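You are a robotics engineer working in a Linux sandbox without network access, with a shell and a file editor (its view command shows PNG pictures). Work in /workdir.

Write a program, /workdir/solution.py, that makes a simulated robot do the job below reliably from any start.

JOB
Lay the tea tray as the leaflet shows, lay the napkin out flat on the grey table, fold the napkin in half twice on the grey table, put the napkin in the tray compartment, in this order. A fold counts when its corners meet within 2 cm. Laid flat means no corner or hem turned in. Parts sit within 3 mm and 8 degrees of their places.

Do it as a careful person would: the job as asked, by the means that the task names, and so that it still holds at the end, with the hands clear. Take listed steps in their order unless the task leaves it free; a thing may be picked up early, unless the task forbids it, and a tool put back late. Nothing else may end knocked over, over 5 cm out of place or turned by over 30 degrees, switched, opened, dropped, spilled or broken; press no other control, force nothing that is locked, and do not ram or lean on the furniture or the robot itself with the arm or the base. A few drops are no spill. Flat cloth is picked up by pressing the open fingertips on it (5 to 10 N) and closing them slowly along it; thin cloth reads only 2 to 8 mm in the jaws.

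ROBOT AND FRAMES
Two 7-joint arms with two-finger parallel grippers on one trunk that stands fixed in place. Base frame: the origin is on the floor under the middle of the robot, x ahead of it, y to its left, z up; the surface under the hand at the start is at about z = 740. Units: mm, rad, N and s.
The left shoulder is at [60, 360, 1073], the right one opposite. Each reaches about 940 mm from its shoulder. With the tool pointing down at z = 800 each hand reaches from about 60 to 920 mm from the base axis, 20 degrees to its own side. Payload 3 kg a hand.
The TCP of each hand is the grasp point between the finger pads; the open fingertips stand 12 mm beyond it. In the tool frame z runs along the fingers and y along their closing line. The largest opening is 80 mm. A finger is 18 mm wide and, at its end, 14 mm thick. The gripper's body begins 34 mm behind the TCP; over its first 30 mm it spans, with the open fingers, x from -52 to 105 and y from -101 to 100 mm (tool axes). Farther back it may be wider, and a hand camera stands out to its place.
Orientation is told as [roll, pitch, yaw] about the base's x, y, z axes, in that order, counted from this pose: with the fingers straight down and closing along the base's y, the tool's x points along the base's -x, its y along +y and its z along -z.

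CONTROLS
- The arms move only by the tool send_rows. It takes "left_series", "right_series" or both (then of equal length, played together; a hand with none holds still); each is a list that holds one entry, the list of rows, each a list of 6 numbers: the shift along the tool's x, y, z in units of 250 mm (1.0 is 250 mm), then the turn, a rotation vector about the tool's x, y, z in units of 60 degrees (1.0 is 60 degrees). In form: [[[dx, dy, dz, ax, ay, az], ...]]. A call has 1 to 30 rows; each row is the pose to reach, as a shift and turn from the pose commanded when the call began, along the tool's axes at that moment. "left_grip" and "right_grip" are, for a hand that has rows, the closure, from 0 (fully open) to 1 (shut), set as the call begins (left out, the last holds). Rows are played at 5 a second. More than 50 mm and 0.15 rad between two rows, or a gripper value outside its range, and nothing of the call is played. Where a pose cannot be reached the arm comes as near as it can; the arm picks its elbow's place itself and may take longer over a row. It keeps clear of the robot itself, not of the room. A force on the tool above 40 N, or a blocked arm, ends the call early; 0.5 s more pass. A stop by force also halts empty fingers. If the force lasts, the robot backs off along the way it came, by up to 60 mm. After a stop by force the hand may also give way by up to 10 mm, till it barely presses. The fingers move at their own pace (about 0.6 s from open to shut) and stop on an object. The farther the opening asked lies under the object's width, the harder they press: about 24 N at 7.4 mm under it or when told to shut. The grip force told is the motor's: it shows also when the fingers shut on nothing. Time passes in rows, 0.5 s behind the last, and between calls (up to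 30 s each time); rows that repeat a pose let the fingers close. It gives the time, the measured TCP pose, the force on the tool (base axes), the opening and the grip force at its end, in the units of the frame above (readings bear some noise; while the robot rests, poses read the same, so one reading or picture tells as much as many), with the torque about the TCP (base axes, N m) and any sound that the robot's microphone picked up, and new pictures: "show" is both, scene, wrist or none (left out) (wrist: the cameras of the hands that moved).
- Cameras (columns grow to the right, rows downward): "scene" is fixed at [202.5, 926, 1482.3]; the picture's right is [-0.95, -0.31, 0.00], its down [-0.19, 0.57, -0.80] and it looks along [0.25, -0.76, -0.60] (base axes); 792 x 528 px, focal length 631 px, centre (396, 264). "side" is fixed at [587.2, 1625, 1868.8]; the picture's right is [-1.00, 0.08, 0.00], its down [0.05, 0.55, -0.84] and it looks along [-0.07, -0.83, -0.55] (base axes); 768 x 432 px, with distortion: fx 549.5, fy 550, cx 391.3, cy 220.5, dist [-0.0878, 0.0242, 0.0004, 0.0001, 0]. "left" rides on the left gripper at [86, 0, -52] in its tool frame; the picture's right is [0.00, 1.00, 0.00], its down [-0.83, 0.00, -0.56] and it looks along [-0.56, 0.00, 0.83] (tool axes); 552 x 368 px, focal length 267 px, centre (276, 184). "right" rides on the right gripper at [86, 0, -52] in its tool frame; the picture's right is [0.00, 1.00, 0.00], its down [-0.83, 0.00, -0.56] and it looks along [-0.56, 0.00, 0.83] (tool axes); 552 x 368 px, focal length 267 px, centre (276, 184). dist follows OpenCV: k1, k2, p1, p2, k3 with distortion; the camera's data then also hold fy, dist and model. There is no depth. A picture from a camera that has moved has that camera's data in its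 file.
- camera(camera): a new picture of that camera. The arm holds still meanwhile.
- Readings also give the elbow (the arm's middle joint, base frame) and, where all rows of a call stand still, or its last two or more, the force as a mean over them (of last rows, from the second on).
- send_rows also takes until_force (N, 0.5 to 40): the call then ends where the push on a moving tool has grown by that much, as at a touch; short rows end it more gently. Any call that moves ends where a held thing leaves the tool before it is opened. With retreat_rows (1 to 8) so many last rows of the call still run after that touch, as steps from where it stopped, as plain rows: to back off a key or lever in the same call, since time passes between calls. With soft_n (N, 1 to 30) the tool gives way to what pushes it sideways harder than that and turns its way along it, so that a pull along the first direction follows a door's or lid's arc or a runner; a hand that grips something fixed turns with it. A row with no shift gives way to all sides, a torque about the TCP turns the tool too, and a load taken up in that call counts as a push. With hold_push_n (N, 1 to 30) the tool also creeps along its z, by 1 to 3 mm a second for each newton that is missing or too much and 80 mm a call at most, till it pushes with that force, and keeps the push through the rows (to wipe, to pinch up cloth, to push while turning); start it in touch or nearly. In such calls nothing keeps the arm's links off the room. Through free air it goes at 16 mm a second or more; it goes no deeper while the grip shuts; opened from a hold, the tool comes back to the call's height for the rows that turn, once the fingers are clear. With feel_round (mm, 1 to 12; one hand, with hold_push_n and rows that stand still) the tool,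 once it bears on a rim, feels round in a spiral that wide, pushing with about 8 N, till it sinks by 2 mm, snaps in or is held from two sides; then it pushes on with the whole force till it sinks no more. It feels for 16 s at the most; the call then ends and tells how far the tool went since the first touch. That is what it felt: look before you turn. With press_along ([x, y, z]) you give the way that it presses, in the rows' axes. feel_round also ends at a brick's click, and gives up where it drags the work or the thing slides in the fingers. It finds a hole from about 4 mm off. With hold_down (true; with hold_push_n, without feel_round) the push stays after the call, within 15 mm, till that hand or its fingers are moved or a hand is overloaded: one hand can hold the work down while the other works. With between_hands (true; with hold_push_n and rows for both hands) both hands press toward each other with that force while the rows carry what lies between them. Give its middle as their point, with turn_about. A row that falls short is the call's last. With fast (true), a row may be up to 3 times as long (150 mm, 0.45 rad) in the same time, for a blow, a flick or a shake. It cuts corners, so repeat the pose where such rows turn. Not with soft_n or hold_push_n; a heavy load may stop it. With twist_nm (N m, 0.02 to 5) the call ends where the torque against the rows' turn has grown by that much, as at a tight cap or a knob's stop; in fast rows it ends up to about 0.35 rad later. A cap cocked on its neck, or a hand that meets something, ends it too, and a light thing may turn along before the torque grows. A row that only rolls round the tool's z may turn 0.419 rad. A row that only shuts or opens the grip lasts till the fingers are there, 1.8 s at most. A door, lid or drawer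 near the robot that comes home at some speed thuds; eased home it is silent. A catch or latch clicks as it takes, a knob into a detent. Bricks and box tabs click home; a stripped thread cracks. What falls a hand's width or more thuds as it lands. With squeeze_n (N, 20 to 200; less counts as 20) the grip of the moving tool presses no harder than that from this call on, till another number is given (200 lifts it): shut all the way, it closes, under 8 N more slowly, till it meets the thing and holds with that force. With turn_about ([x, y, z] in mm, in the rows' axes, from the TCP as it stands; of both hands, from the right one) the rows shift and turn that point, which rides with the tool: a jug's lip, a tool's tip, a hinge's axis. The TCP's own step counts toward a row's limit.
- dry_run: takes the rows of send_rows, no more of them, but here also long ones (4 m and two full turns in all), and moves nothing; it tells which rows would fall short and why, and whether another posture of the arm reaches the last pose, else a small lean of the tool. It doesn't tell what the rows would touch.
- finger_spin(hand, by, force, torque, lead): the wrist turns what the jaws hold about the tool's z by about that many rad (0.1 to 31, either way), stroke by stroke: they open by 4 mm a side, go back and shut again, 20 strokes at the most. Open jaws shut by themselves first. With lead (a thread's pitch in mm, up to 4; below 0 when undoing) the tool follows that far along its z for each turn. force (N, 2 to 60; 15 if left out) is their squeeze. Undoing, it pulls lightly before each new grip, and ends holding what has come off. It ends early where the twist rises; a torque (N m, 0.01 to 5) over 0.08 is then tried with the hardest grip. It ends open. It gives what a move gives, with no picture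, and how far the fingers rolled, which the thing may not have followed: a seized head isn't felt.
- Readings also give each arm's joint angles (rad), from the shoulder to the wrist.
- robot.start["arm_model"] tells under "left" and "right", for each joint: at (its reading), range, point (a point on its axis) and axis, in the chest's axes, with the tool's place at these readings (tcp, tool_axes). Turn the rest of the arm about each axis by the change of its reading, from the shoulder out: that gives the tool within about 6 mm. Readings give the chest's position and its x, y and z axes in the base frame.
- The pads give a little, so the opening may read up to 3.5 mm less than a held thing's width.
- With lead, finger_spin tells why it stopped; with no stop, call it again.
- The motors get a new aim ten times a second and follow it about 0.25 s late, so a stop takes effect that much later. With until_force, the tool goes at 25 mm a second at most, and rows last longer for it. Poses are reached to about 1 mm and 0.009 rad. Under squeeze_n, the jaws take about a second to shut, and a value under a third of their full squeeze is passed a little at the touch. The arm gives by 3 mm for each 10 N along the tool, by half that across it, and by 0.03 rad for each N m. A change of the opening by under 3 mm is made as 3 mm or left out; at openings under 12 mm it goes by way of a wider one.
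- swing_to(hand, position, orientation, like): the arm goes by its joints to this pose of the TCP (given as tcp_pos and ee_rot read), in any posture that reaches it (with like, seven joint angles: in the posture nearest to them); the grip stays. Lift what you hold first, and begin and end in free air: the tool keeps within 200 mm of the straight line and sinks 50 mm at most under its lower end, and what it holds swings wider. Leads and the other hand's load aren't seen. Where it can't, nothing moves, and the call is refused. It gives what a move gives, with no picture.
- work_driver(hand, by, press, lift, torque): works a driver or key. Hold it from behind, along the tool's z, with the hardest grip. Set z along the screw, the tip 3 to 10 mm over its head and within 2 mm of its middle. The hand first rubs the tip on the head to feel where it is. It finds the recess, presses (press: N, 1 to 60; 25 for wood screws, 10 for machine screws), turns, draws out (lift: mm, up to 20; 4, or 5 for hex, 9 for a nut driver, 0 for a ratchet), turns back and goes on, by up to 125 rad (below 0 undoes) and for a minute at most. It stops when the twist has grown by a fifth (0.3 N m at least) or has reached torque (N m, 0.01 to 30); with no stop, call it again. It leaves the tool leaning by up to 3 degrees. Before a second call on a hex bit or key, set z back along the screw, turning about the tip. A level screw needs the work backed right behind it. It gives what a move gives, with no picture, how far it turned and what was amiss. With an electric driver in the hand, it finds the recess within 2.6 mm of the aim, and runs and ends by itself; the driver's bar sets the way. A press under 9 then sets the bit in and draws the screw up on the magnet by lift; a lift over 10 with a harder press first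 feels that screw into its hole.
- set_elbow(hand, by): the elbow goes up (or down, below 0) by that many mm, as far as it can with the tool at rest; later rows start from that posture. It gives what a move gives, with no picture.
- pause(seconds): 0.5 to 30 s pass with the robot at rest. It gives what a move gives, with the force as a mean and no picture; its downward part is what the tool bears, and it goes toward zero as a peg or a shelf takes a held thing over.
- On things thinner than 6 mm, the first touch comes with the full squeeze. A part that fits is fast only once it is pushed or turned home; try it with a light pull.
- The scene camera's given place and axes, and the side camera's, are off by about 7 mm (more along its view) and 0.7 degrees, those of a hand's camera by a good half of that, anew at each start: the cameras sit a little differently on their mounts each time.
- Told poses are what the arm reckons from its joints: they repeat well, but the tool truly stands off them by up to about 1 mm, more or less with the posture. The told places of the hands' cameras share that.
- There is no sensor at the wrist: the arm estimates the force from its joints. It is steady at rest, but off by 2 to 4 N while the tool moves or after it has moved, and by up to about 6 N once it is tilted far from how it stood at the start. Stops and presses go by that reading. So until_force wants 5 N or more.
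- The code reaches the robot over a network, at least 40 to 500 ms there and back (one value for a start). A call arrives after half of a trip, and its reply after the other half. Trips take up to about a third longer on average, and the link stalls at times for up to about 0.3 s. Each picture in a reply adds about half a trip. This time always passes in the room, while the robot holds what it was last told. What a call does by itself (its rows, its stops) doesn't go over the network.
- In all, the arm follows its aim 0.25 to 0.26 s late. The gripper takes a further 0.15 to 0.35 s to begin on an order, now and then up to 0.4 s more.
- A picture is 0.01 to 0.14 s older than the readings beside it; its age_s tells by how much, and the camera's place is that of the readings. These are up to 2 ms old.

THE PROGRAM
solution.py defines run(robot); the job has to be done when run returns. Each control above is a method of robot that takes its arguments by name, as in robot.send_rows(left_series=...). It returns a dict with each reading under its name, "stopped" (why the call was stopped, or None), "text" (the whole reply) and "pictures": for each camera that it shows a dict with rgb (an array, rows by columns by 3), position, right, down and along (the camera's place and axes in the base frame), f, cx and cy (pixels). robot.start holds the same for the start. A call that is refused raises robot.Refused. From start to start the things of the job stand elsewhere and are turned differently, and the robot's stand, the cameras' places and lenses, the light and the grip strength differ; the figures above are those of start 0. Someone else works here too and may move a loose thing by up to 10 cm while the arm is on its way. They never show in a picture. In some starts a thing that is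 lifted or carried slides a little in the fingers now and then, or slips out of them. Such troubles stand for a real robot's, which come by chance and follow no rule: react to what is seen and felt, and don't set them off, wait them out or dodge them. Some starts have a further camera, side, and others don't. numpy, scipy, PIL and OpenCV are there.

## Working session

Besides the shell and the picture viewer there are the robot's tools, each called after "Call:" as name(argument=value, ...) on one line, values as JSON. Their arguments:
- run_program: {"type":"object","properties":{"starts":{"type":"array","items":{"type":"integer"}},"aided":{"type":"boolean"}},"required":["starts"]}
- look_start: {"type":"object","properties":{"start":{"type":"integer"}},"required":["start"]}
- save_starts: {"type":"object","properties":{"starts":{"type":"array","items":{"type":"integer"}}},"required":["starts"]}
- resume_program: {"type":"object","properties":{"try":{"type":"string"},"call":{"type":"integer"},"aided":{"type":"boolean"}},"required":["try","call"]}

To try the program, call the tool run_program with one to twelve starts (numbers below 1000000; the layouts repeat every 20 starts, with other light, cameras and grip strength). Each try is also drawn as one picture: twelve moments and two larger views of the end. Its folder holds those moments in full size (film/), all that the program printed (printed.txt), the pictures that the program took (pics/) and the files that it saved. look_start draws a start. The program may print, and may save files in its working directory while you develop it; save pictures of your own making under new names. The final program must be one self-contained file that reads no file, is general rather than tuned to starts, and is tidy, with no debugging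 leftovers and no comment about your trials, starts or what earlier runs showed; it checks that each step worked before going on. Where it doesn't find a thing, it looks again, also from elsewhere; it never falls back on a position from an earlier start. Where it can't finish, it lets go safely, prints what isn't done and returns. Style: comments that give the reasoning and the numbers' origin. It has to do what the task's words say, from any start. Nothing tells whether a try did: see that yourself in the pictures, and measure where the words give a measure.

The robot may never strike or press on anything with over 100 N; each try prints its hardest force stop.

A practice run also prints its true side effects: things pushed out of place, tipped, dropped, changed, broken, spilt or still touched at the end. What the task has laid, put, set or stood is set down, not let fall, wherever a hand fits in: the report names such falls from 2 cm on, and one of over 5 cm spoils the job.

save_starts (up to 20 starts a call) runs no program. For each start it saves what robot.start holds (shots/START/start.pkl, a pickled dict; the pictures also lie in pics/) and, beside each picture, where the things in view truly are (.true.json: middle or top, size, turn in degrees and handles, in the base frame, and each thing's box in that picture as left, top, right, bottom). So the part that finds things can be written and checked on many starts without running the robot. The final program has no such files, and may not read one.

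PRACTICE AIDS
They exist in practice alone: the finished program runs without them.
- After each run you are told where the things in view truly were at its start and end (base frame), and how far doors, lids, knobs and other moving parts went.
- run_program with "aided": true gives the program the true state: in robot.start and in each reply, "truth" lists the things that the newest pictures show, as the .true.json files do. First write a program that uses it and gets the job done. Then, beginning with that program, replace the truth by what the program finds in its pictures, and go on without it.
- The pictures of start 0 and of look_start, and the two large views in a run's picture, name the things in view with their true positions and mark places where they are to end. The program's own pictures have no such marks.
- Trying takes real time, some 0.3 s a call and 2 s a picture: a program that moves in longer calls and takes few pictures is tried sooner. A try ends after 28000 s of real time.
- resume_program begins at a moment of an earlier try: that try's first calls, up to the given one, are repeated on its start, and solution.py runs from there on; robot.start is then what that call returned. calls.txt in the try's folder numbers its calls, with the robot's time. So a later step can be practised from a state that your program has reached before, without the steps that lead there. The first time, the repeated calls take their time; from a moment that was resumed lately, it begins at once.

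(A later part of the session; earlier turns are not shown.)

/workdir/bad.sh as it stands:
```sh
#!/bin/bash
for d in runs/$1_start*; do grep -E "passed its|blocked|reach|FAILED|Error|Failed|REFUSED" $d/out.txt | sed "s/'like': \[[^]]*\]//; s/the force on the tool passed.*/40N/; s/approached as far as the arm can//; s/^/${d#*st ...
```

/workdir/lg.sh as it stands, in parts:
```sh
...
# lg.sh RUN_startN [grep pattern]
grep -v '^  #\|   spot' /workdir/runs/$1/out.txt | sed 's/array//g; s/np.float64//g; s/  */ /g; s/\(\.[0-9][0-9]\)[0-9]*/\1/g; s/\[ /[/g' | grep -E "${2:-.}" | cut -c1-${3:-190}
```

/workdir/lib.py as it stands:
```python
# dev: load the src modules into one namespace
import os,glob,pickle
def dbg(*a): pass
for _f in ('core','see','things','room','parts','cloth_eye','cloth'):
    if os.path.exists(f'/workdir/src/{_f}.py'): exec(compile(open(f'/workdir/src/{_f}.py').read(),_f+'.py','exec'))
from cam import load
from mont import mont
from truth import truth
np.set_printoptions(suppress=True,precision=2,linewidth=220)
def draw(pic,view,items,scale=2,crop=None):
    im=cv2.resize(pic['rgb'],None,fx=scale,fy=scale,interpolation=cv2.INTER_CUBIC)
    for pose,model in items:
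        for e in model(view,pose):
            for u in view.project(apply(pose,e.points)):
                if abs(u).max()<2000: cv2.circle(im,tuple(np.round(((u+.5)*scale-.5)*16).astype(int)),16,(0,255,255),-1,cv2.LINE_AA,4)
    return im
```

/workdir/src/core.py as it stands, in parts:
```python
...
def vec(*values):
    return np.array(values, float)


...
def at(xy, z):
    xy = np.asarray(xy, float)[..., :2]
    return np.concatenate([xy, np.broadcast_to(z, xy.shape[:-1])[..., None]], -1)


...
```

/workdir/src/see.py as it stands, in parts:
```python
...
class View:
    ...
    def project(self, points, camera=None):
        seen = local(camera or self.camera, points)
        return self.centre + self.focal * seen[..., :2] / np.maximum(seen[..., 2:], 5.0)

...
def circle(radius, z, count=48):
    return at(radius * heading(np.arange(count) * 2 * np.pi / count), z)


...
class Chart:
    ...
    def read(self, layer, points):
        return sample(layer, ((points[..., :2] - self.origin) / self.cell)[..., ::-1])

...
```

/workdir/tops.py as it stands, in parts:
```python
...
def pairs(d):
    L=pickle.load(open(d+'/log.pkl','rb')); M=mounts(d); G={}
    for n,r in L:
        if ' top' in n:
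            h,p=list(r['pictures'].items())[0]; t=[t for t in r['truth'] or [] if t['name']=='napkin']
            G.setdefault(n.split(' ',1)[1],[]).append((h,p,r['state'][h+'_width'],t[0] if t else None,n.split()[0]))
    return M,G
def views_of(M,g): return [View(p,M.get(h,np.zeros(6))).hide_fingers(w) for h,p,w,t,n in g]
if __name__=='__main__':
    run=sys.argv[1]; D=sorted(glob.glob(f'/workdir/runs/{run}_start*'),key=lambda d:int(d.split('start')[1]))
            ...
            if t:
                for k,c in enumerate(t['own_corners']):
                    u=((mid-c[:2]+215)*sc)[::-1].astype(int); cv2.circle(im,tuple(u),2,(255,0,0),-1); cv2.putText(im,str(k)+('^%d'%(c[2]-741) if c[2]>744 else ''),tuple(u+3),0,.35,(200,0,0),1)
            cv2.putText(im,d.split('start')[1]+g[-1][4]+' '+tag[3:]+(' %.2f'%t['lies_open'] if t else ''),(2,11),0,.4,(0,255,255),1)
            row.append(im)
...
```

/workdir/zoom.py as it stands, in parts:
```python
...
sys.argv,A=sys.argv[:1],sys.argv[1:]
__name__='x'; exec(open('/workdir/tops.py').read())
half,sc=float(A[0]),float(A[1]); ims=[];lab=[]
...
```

View /workdir/v/a.jpg

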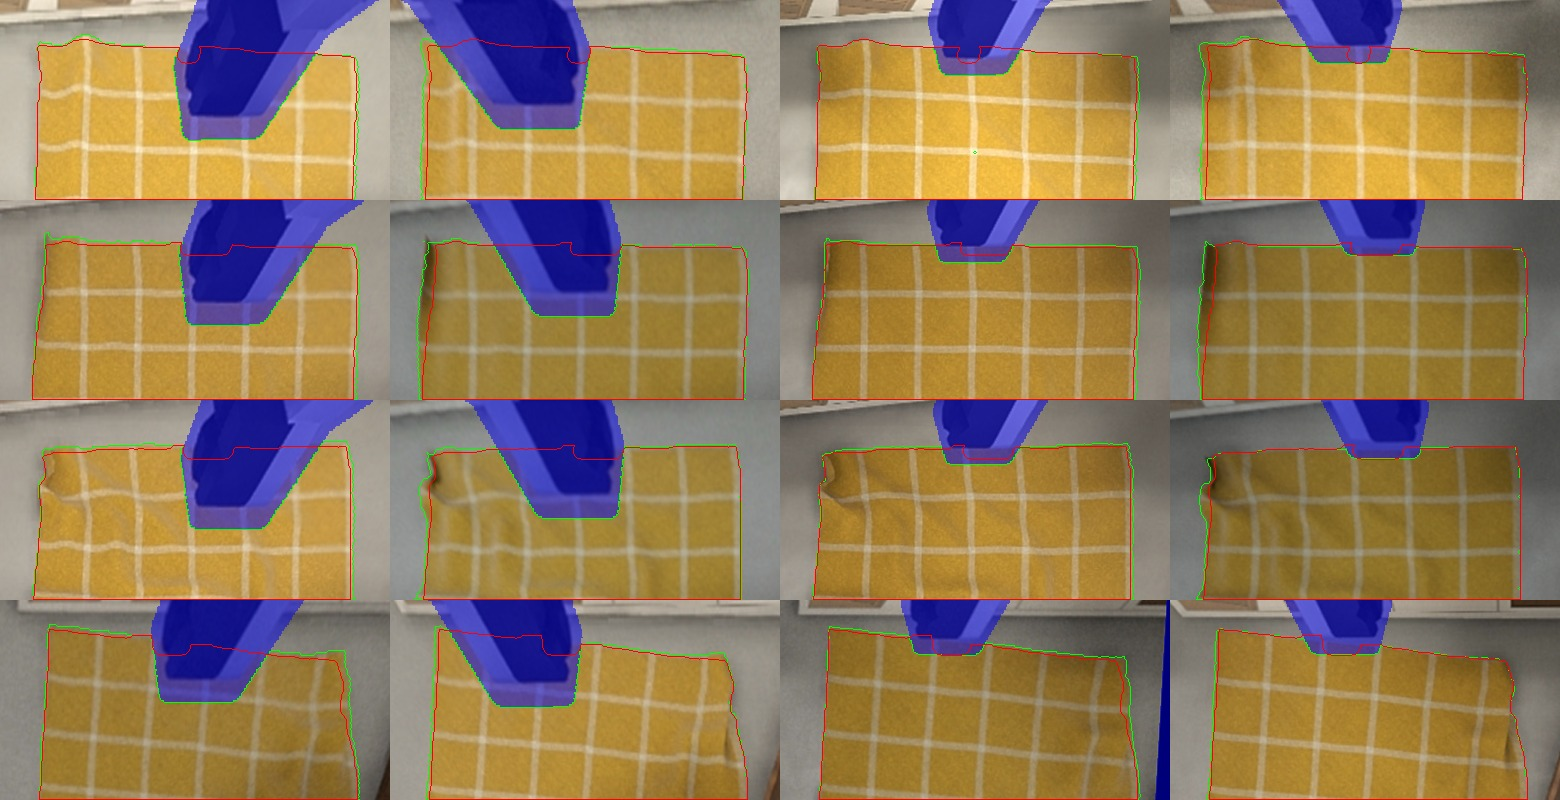

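```bash
cd /workdir && for s in 102 103 118 119; do echo == $s; awk '/^DO/{f=($3=="turn"); if(f)print substr($0,1,110)} f&&/hold_push/' runs/156_start$s/out.txt | sed 's/ w[0-9.]* F\[[^]]*\]//g; s/approached as far as the arm can//' | ./cl.sh 260; done; sed -n '/^def wrist_of/,/^class Arms/p' src/core.py; cat regflat.py
```

```text
== 102
DO drag turn 14.2 [left, right] [([669, 197.0], [-226, 0.0]), ([443, -30.0], [226, -0.0])]
 #527 {P: 6} L[669,196,753.5][0.0,0.0,-0.53] R[444,-27.9,754.6][-0.0,0.13,0.52] 
 #528 {P: 6} L[445,204,753.5][0.0,-0.0,0.96] R[649,-36.3,754.4][0.0,0.13,2.01] 
 #529 {P: 6} L[443,196,753.7][-0.0,-0.0,1.04] R[667,-28.0,754.4][0.0,0.13,2.1] 
DO drag turn 25 [left, right] [([665, 188.0], [-226, 0.0]), ([439, -39.0], [226, -0.0])]
 #600 {P: 6} L[665,187,753.6][0.0,-0.0,-0.52] R[440,-37.4,754.5][-0.0,0.13,0.53] 
 #601 {P: 6} L[441,197,753.3][0.0,0.0,0.96] R[644,-45.7,754.4][-0.0,0.12,2.0] 
 #602 {P: 6} L[439,188,753.7][0.0,-0.0,1.04] R[664,-37.1,754.4][-0.0,0.13,2.09] 
== 103
DO drag turn 39.3 [left] [([559, 220.0], [-0.0, -0.0])]
 #548 {P: 6} L[560,220,753.1][0.0,-0.01,-1.04] 
 #549 {P: 6} L[559,219,753.1][0.0,0.01,-2.62] 
DO drag turn 67.5 [left, right] [([586, 266.0], [-134, 0.0]), ([427, 107.0], [184, -0.0])]
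 #700 {P: 6} L[589,268,755.4][-0.0,-0.36,-2.62] R[425,109,753.8][-0.0,0.13,2.09] 
 #701 {P: 6} L[448,271,755.9][-0.0,-0.36,-1.05] R[608,105,753.8][-0.0,0.13,-2.62] 
DO drag turn 48.8 [right, left] [([586, 100.0], [-184, -0.0]), ([426, 259.0], [134, 0.0])]
 #773 {P: 6} L[425,260,754.1][0.0,-0.12,-1.04] R[587,98.7,754.0][-0.0,-0.13,2.09] 
 #774 {P: 6} L[562,259,754.3][0.0,-0.13,-2.62] R[399,99.1,754.3][0.0,-0.13,0.52] 
== 118
DO drag turn 48.8 [right, left] [([664, -1.0], [-226, -0.0]), ([437, 225.0], [226, 0.0])]
 #578 {P: 6} L[437,224,754.7][0.0,0.13,-1.04] R[663,-0.6,753.5][-0.0,0.0,2.09] 
 #579 {P: 6} L[643,232,755.0][0.0,0.12,-2.54] R[440,-9.7,753.2][0.0,0.0,0.61] 
 #580 {P: 6} L[662,224,755.0][-0.0,0.13,-2.61] R[436,-0.8,753.2][0.0,-0.0,0.52] 
DO drag turn 50.8 [right, left] [([692, -20.0], [-226, -0.0]), ([466, 207.0], [226, 0.0])]
 #732 {P: 6} L[467,203,755.9][0.0,0.28,-1.04] R[692,-19.5,753.4][0.0,0.0,2.62] 
 #733 {P: 6} L[679,208,756.1][0.0,0.28,-2.58] R[466,-23.7,753.3][0.0,-0.0,1.09] 
 #734 {P: 6} L[689,205,756.0][0.0,0.28,-2.61] R[466,-19.4,753.2][0.0,0.0,1.04] 
DO drag turn 60.8 [right, left] [([658, -30.0], [-184, 0.0]), ([453, 175.0], [226, 0.0])]
 #830 {P: 6} L[453,171,755.8][0.0,0.28,-1.57] R[659,-30.8,754.7][-0.0,-0.13,2.1] 
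 #831 {P: 6} L[675,173,757.5][0.0,0.27,-3.14] R[472,-30.8,754.2][0.0,-0.13,0.53] 
== 119
DO drag turn 34 [left, right] [([639, 223.0], [-184, 0.0]), ([480, 64.0], [134, 0.0])]
 #556 {P: 6} L[644,223,756.3][0.0,0.5,-0.0] R[479,64.4,753.5][0.0,0.0,0.0] 
 #557 {P: 6} L[456,226,757.7][0.0,0.5,1.58] R[613,64.0,753.4][0.0,0.0,1.57] 
DO drag turn 66.7 [left] [([573, 127.0], [-0.0, 0.0])]
 #682 {P: 6} L[573,126,753.8][0.0,0.0,-1.57] 
 #683 {P: 6} L[571,126,753.7][0.0,0.0,0.0] 
def wrist_of(hand, pose):
    """Where the forearm ends, and how steeply it runs down to there with the elbow up.

    From arm_model: the upper arm is 327 mm long, the forearm 393 mm, and it ends 88 mm off the tool's axis.
    """
    z, out = pose.R[:, 2], drawn_back(pose, WRIST_BACK).p - SHOULDER[hand]
    radial = unit(at(out, 0))
    wrist = out - 88 * unit(radial - (radial @ z) * z)
    span = np.clip(norm(wrist), 100, 719)
    return SHOULDER[hand] + wrist, np.arccos((span ** 2 + 393 ** 2 - 327 ** 2) / (2 * 393 * span)) - np.arcsin(unit(wrist)[2])


def comfort(hand, pose):
    """How far within the arm's reach a pose is: below 0 it is out of reach, from 1 on easy.

    The elbow's range lets the wrist be 213 to 719 mm from the shoulder. The wrist
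    bends back by 0.58 rad from the forearm's end, which is itself bent by 0.21 rad.
    """
    (wrist, slope), z = wrist_of(hand, pose), pose.R[:, 2]
    out = wrist - SHOULDER[hand]
    bend = np.arctan2(-z[2], unit(at(out, 0)) @ z) - slope - 0.21
    return min((norm(out) - 225) / 60, (700 - norm(out)) / 60, (bend + 0.45) / 0.3,
               (YAW_SPAN - 0.2 - yaw_and_lean(hand, pose)[2]) / 0.6, 1)


def between(hand, a, b, shares):
    """Poses part of the way from a to b, turning the way round that the last joint allows."""
    (yaw_a, lean_a, _), (yaw_b, lean_b, _) = yaw_and_lean(hand, a), yaw_and_lean(hand, b)
    return [Pose(a.p + s * (b.p - a.p), attitude(yaw_a + s * (yaw_b - yaw_a), lean_a + s * (lean_b - lean_a)))
            for s in shares]


def rows_needed(hand, a, b, step):
    (yaw_a, lean_a, _), (yaw_b, lean_b, _) = yaw_and_lean(hand, a), yaw_and_lean(hand, b)
    angle = np.hypot(abs(yaw_b - yaw_a) + 0.4 * norm(lean_b - lean_a), norm(lean_b - lean_a))
    return int(max(norm(b.p - a.p) / step, angle / 0.14)) + 1  # a row may turn 0.15 rad


class Arms:
# regflat.py RUN starts... : flaws of each nearly flat look, as logged and as the code now finds
import sys
exec(open('/workdir/rp.py').read())
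for n in sys.argv[2:]:
    r=Rp(sys.argv[1],int(n)); lines=r.out.split('\n'); cams=[]; place=None
    for i,l in enumerate(lines):
        if ' camera ' in l: cams.append(int(l.split()[0][1:]))
        if l.startswith('PLACE'): place=vec(*re.search(r'\[(.*?)\]',l).group(1).split())
        if l.startswith('SEE') and float(l.split()[5])>0.96:
            old=next((x for x in lines[i:i+5] if x.startswith('FLAWS')),'')
            nap=next((x for x in lines[i:i+3] if x.startswith('NAP')),'')
            s=Sheet([r.view(k) for k in cams[-4:]],place); fl=list(s.flaws())
            print(n,l.split()[1],'%.2f'%s.spread,' '.join(nap.split(']]')[1].split()[:2]) if nap else '','old',old[6:].split(')')[0],'new',[(int(f.hem),int(f.width),*f.spot.astype(int).tolist()) for f in sorted(fl,key=lambda f:-max(f[:2]))[:1]],len(fl),[round(float(k.sure),1) for k in s.handles])
```

```bash
cd /workdir && cat > /tmp/m2.py <<'E'
exec(open('/workdir/tops.py').read().split("if __name__")[0])
rows=[]
for st,ks in ((102,(-4,-3,-2,-1)),(105,(-6,-5,-4,-3)),(107,(-5,-4,-3,-2)),(114,(-6,-5,-4,-3))):
    d=f'/workdir/runs/156_start{st}'; M,G=pairs(d); row=[]
    for k in ks:
        g=list(G.values())[k]; V=views_of(M,g); t=g[0][3] or g[-1][3]; mid=vec(*t['centre'])[:2]; h=195 if t['lies_open']>.4 else 115; S=370
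        gr=np.linspace(h,-h,S); pts=at(mid+np.stack(np.meshgrid(gr,gr,indexing='ij'),-1),741); v=V[-1]; px=v.project(pts).astype(np.float32); im=cv2.remap(v.picture['rgb'],px[...,0],px[...,1],cv2.INTER_CUBIC)
        for j,c in enumerate(t['own_corners']):
            u=((mid-c[:2]+h)*S/2/h)[::-1].astype(int); cv2.circle(im,tuple(u),2,(255,0,0),-1); cv2.putText(im,str(j),tuple(u+3),0,.35,(200,0,0),1)
        cv2.putText(im,str(st),(2,11),0,.4,(0,255,255),1); row.append(im)
    rows.append(np.hstack(row))
cv2.imwrite('/workdir/v/a.jpg',np.vstack(rows)[...,::-1],[1,90])
E
python3 /tmp/m2.py
```

```text
(no output)
```

View /workdir/v/a.jpg

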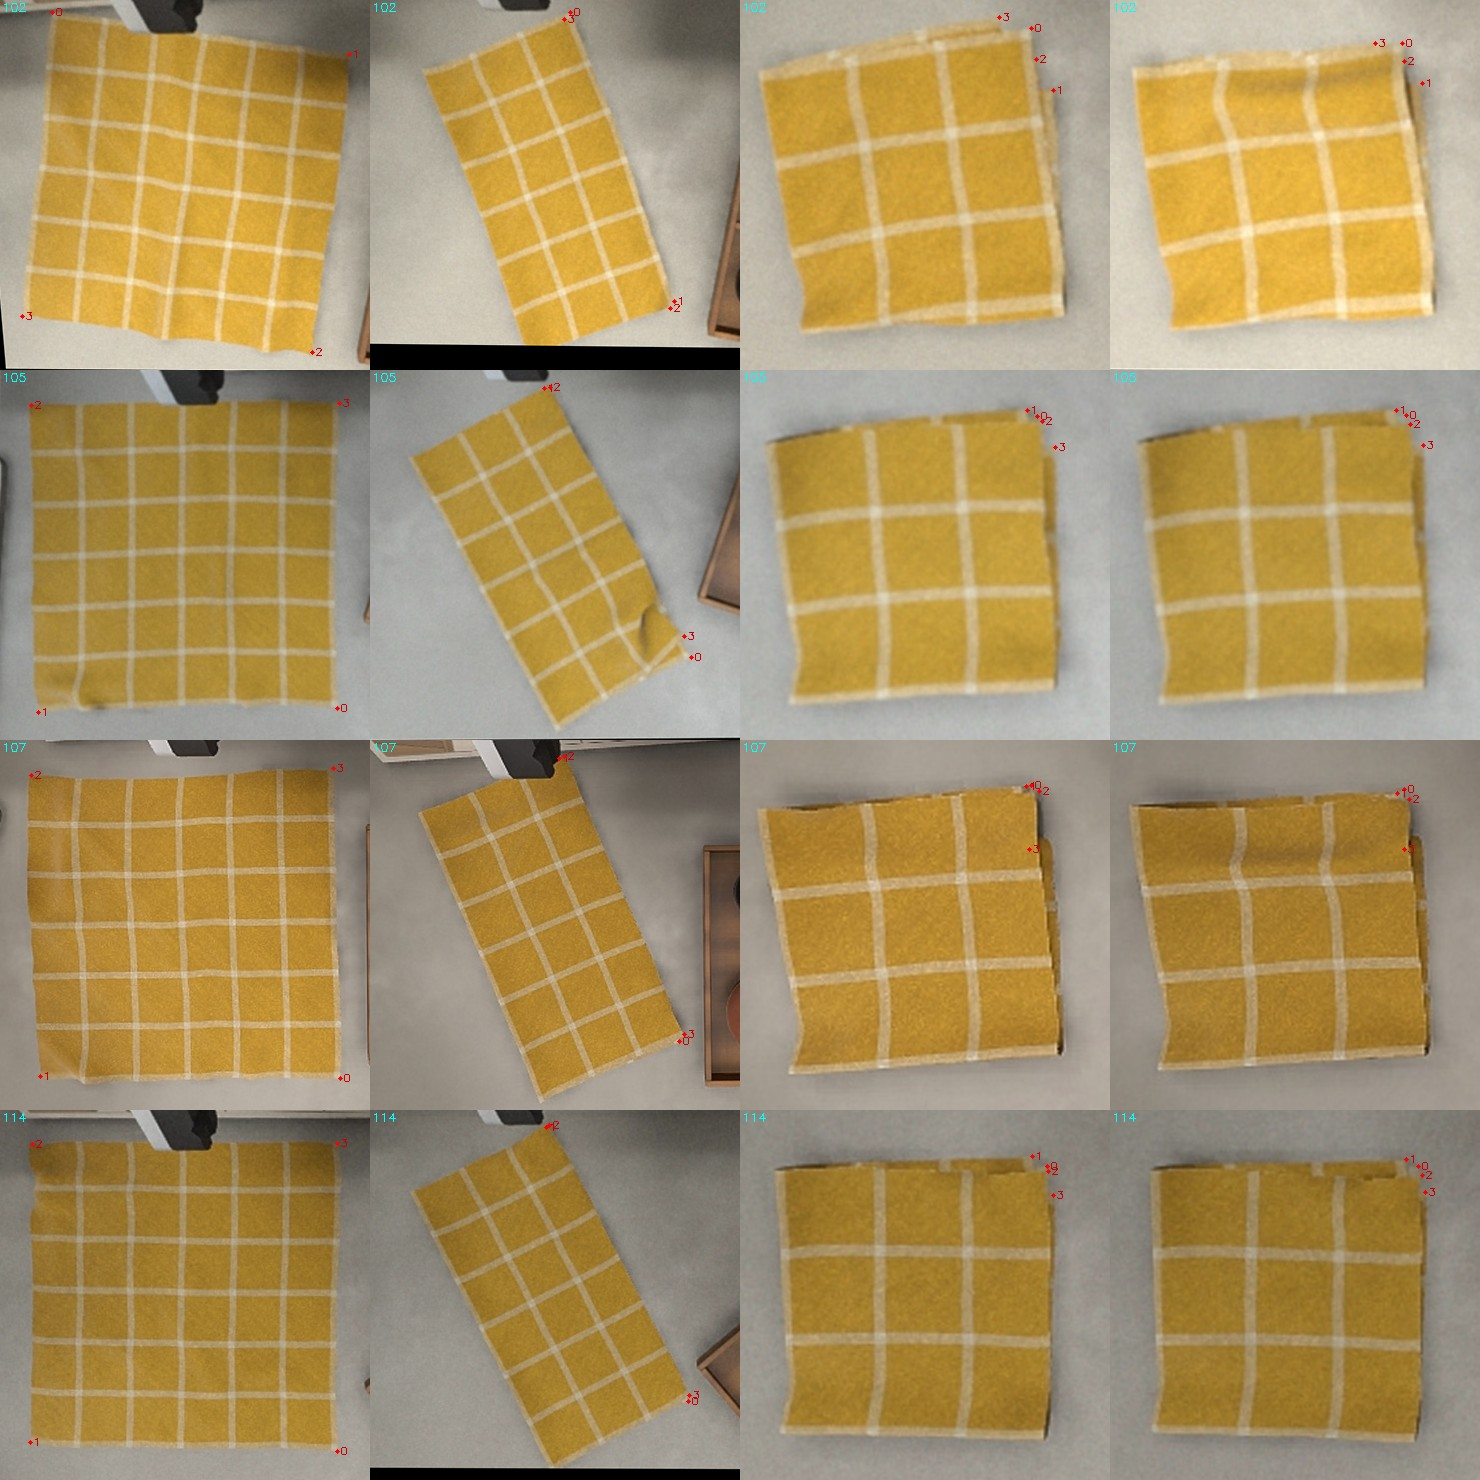

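```bash
cd /workdir && grep -h "PIC xdown" runs/156*/out.txt | cut -c1-90; for d in runs/151* runs/156* runs/147*; do grep -B2 "^SHAPE 2" $d/out.txt | grep -E "^(REL|SHAPE)" | head -2 | sed 's/ top.*//' | tr '\n' ' '; echo; done | sed '/^$/d'; cat /tmp/common.py /tmp/e14.py x.sh rp.py src/xl.py; ls runs/129_start4; grep -n -B7 "INSPECT left saucer" runs/156_start116/out.txt | grep -E "camera|FOUND" | head -6; grep -E "saucer|MOUNT" runs/156_start116/out.txt | head -8 | cut -c1-150; sed -n '/^def rest_attitudes/,/^$/p' src/things.py
```

```text
None PIC xdown w 3.3 REL back [5, 4, -10, 1] side [0, -6, 1, 5] max 17 top 791 open 0.18
None PIC xdown w 4.2 REL back [9, 10, 0, -19] side [2, -3, 6, -5] max 30 top 790 open 0.15
None PIC xdown w 3.6 REL back [5, 1, -9, 4] side [1, -5, 1, 4] max 16 top 793 open 0.16
None PIC xdown w 3.8 REL back [3, 0, -5, 1] side [4, 1, -4, -1] max 11 top 791 open 0.17
None PIC xdown w 3.8 REL back [2, 6, -5, -2] side [3, -4, 2, 0] max 13 top 794 open 0.18
None PIC xdown w 6.3 REL back [6, 3, -8, -1] side [-3, -1, 3, 0] max 15 top 791 open 0.17
REL back [8, 1, -1, -9] side [-4, -8, 6, 6] max 19 SHAPE 2 [165.8 169.8] 0.968 
REL back [2, 5, 0, -8] side [0, -6, 0, 5] max 17 SHAPE 2 [165.2 166.5] 0.98 
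REL back [4, 4, -1, -7] side [0, -3, 0, 3] max 16 SHAPE 2 [164.2 164.7] 0.98 
REL back [3, 3, 1, -7] side [-1, -3, 0, 3] max 11 SHAPE 2 [165.7 168.2] 0.972 
REL back [3, -9, 0, 5] side [-1, 0, 3, -2] max 15 SHAPE 2 [161.9 165.4] 0.989 
REL back [7, 7, -4, -9] side [-3, -2, 5, 1] max 16 SHAPE 2 [164. 164.] 0.975 
REL back [15, -7, -3, -5] side [-17, 6, 10, 0] max 32 SHAPE 2 [172.9 173. ] 0.941 
REL back [20, -3, -9, -7] side [-22, 3, 19, 1] max 50 SHAPE 2 [175.5 178.2] 0.887 
REL back [9, -17, -2, 10] side [2, 12, 2, -15] max 39 SHAPE 2 [167. 173.] 0.936 
REL back [6, 9, -1, -14] side [-2, -7, 1, 8] max 28 SHAPE 2 [169.2 169.4] 0.946 
REL back [11, 9, 5, -26] side [1, -3, 4, -2] max 37 SHAPE 2 [161.2 167.1] 0.974 
REL back [4, 1, 1, -6] side [-2, -5, 2, 4] max 13 SHAPE 2 [164.7 167. ] 0.981 
REL back [4, 2, 0, -6] side [0, 0, -1, 1] max 10 SHAPE 2 [161.8 166.4] 0.97 
REL back [4, 8, -2, -12] side [0, -8, 2, 4] max 24 SHAPE 2 [166.2 169.1] 0.96 
REL back [4, 5, -1, -8] side [-5, -2, 6, 1] max 13 SHAPE 2 [167.5 168. ] 0.976 
REL back [37, 18, -21, -35] side [-56, -58, 52, 62] max 138 SHAPE 2 [175.4 199.4] 
REL back [-6, 14, 5, -14] side [5, -14, 4, 5] max 33 SHAPE 2 [166.5 172. ] 
REL1 [7, -2] [7, 2] SHAPE 2 [165.4 331.2] 
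REL back [-6, 0, 3, 3] side [6, -3, 0, -3] max 12 SHAPE 2 [161.2 164. ] 
REL back [1, 2, 4, -8] side [4, -10, -4, 8] max 21 SHAPE 2 [163.  173.8] 
REL back [7, -11, -2, 6] side [1, 1, 1, -3] max 18 SHAPE 2 [162.5 167. ] 
REL back [-6, 4, 7, -5] side [4, -8, -2, 6] max 16 SHAPE 2 [163.1 166.3] 
def held_state(robot):
    room,c=setup(robot,True)
    ends=vec(*(fingertips(room.pose(h)) for h in HANDS)); lead=SPY.lead=across(unit(ends[0]-ends[1]))
    return room,c,ends,lead
def side_pic(room,tag,cam='left'):
    SPY.tag=tag; room.robot.camera(camera=cam); SPY.tag=''
def stow_paths(c,spot,lead,landing,opening):
    room=c.room
    for twist in sorted(wrap(bearing(room.tray.R[:, 0]) + vec(0, np.pi) - bearing(lead)), key=abs):
        if paths := c.stance(hoist(spot[None], lead, twist, apply(room.tray, COMPARTMENT), landing, landing[0][1]), opening):
            return paths,heading(bearing(lead)+twist)
def final(c):
    room=c.room; c.rise(); m=apply(room.tray, COMPARTMENT); room.go(RIGHT,above(RIGHT,m,200,yaw_and_lean(RIGHT,room.pose(RIGHT))[0]),opening=80); dbg(pic(room,RIGHT,'end'))
def finish_fold(room,c,lead,length=40):
    P={h:room.pose(h) for h in HANDS}
    room.rest(HANDS,2,opening=30)
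    room.move({h:[shifted(P[h],at(a*length*lead,z-15)) for a,z in ((0.6,11),(0.85,4),(1,-1),(1,-1))] for h in HANDS},step=5); dbg(pic(room,RIGHT,'swept'))
    c.rise(); dbg(pic(room,RIGHT,'folded')); SPY.last=vec(*SPY.truth['napkin']['own_corners'])
def pinch_stow(c,spot,lead,bite,opening):
    room=c.room; e=81-bite
    paths,way=stow_paths(c,spot,lead,[(-135,250),(-135,125),(-60,85),(e+10,45),(e+25,30),(e+12,16),(e,8)],opening)
    [(h,path)]=paths.items()
    c.pinch(paths,opening,FIRM); dbg(shut(room,paths,spot,SPY.lead))
    c.carry({h:path[:-2]},opening); SPY.lead=heading(bearing(SPY.lead)+bearing(way)-bearing(lead))
    room.move({h:path[-2:]},step=6); dbg(pic(room,h,'down'))
    c.smooth({h:shifted(path[-1],-8*UP)},opening); dbg(pic(room,h,'open'))
    final(c)
def knock(room,c,lead,two,ks=(0,6,12,18)):
    s=c.look(); side=across(lead); C=SPY.last[:,:2]
    hem=(C@side).min()-6; b=s.outline@side; a=s.outline@lead
    spine=a[abs(b-hem+8)<6].max(initial=a.max()-20)+2; tail=(C@lead).min()
    dbg('hem',hem,spine,tail)
    p=lambda a,b:a*lead+b*side
    paths=c.stance([stroke(p(spine+9+8,hem-8),-8*lead,facing(lead))]*two+[stroke(p(tail-9-8,hem),8*lead,facing(lead))],0,(0.5,0))
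    c.approach(paths,0); *stop,push=paths
    room.move({push:shifted(paths[push][0],-3*UP)},step=1); room.rest([push],3); f=room.force(push)[2]; z=room.pose(push).p[2]; dbg('touch',z,f)
    room.shift([push],max(f-1,0)*0.3*UP); room.rest([push],3); dbg('touch',room.pose(push).p[2],room.force(push)[2])
    for h in stop: room.move({h:paths[h][-1]},step=2)
    for k in ks:
        room.move({push:Pose(at(paths[push][-1].p[:2]+k*lead,room.pose(push).p[2]),paths[push][0].R)},step=2); dbg(pic(room,push,'push'),[pic(room,h,'stop')[:0] for h in stop])
    room.move({push:shifted(room.pose(push),at(-20*lead,2))},step=4); dbg(pic(room,push,'off'))
    c.rise(); dbg(pic(room,push,'end'))
def corners(): return vec(*SPY.truth['napkin']['own_corners'])[:,:2]
def knock1(room,c,way,inward,beyond=8,inset=4):
    C=corners(); p=lambda a,b:a*way+b*inward
    a0,a1=(C@way).min(),(C@way).max(); b=(C@inward).max()+inset
    paths=c.stance([stroke(p(a0-17,b),(a1-a0+8+beyond)*way,facing(way))],0,(0,0)); [(h,path)]=paths.items()
    c.approach(paths,0)
    room.move({h:shifted(path[0],-3*UP)},step=1); room.rest([h],3); f=room.force(h)[2]
    room.shift([h],(f-5)*0.3*UP)
    room.move({h:Pose(at(path[-1].p,room.pose(h).p[2]),path[0].R)},step=2); dbg(h,f,pic(room,h,'push'))
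    room.move({h:[shifted(room.pose(h),at(-15*way,2)),shifted(room.pose(h),at(-15*way,70))]},step=8); dbg(pic(room,h,'off'))
def run(robot):
    room,c,ends,lead=held_state(robot)
    room.rest(HANDS,3,opening=60); c.rise(); c.spine=lead
    c.attempt(c.stow,c.look()); c.stowed()
#!/bin/bash
# usage: x.sh < experiment ; builds solution.py from all modules + helpers + experiment + harness
cd /workdir; cat src/xl.py - > /tmp/exp.py; ./build.sh /tmp/exp.py
echo 0 > /workdir/v/variant; chmod 666 /workdir/v/variant
exec(open('/workdir/lay.py').read())
import re
NAMES={TEAPOT:'clay teapot',INFUSER:'tea infuser',LID:'teapot lid',SAUCER:'cup saucer',CUP:'tea cup'}
PARTS={p.name:p for p in NAMES}
class Rp:
    def __init__(s,run,n):
        s.d=f'/workdir/runs/{run}_start{n}'; s.out=open(s.d+'/out.txt').read()
        s.L={int(a.split()[0][1:]):b for a,b in pickle.load(open(s.d+'/log.pkl','rb'))}
        room=s.room=Room(FR()); T=s.T=TR[str(n%20)]
        P=lambda n,dy=0:Pose(at(T[n].get('centre',T[n].get('top')),740),turn(np.radians(T[n]['yaw']+dy)*UP))
        room.table=P('grey table',-90); room.tray=P('tea tray'); room.leaflet=P('leaflet',90)
        if 'white parts board' not in T: T['white parts board']=next(t for r in s.L.values() for t in r['truth'] or [] if t['name']=='white parts board')
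        room.board=P('white parts board',90)
        for l in s.out.split('\n'):
            if l.startswith('MOUNT'): room.mount[l.split()[1]]=vec(*re.search(r'\[(.*?)\]',l).group(1).split())/[1,1,1,57,57,57]
    def view(s,k):
        (h,p),=s.L[k]['pictures'].items(); v=View(p,s.room.mount[h]).hide_fingers(s.L[k]['state'][h+'_width']); v.hide(s.room.leaflet_points()); return v
    def truth(s,k,name):
        for j in sorted(s.L,reverse=True):
            if j<=k:
                for t in s.L[j]['truth'] or []:
                    if t['name']==name: return t
    def events(s,word):
        cams=[]
        for l in s.out.split('\n'):
            if ' camera ' in l: cams.append(int(l.split()[0][1:]))
            if l.startswith(word): yield l,list(cams)
off=lambda *a:''

import os,re,glob,json
START=int(os.getcwd().split('start')[-1]) if 'start' in os.getcwd() else 0
def setup(robot,parts=True):
    room=Room(robot)
    for f in sorted(glob.glob('/workdir/runs/*_start%d/out.txt'%START)):
        for l in open(f):
            if l.startswith('MOUNT'): room.mount[l.split()[1]]=vec(*re.search(r'\[(.*?)\]',l).group(1).split())/[1,1,1,57,57,57]
    if len(room.mount)<2: room.mount={}; room.survey()
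    else:
        for h in HANDS: dbg('MOUNT',h,room.mount[h]*[1,1,1,57,57,57])
    T=json.load(open('/workdir/truth.json'))[str(START%20)]
    P=lambda n,dy=0:Pose(at(T[n].get('centre',T[n].get('top')),740),turn(np.radians(T[n]['yaw']+dy)*UP))
    room.table=P('grey table',-90); room.tray=P('tea tray'); room.leaflet=P('leaflet',90)
    if 'white parts board' in T: room.board=P('white parts board',90)
    if parts:
        for p in SEATS:
            if parts==2: room.parts[p]=room.seat(p)
            elif _NAMES[p.name] in T: room.parts[p]=shifted(P(_NAMES[p.name]),8*UP)
    room.napkin=vec(T['napkin']['centre']); c=Cloth(room)
    c.choose_place()
    return room,c
def home(room):
    for h in HANDS: room.swing(h,LOOKOUT[h])
def variant():
    if 'm_start' in os.getcwd(): return 0
    k=int(open('/workdir/v/variant').read()); open('/workdir/v/variant','w').write(str(k+1)); dbg('VARIANT',k); return k
calls.txt
film.png
log.pkl
out.txt
printed.txt
solution.py
266-  #181 camera {'camera': 'left'}    rt347 
267-  #182 camera {'camera': 'right'}    rt347 
270-  #184 camera {'camera': 'left'}    rt350 
272-  #186 camera {'camera': 'left'}    rt353 
288-  #196 camera {'camera': 'left'}    rt388 
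289-  #197 camera {'camera': 'right'}    rt389 
MOUNT left [-0.5 -0.6  2.1 -0.1  0.1 -0.2] @[495 443 740] err[-0.5  2.3]
MOUNT right [ 2.7  0.  -0.4  0.1 -0.1 -0.1] @[ 548 -278  740] err[-0.3 -0.2] y-82.8/-83
   spot saucer [339. 413.] 0.889
FOUND saucer 0.889 @[333 410 759] err[-5.5  1.1  5.6] t165.5/16
INSPECT left saucer 0.881 @[337 408 764] err[-1.6 -0.6 10.9] t165.3/16
PLAN saucer ('left', array([390.,  50., 740.])) -34.3 (np.float64(-1.5191966653148143), array([-0.2,  0.6]), np.float64(1.3040000258979645))
INSPECT left saucer 0.87 @[337 408 764] err[-1.9 -1.  11.2] t161.9/16
PLAN saucer ('left', array([390.,  50., 740.])) -32.9 (np.float64(-2.4042659242436537), array([0.4, 0.3]), np.float64(1.8889481147880056))
def rest_attitudes(part):
    """Ways the part may lie: upright, propped on the board's edge (about 22 degrees), or tipped over."""
    bearings = np.radians(np.arange(0, 360, 15))
    if part is TEAPOT:
        return [turn(b * UP) @ turn([np.radians(roll), 0, 0]) for roll in (0, 88, -88) for b in bearings]
    return [tipped(np.radians(tilt) * heading(b)) for tilt in (0, 22, *part.tilts)
            for b in bearings[::{0: 24, 22: 3, 180: 24}.get(tilt, 1)]]
```

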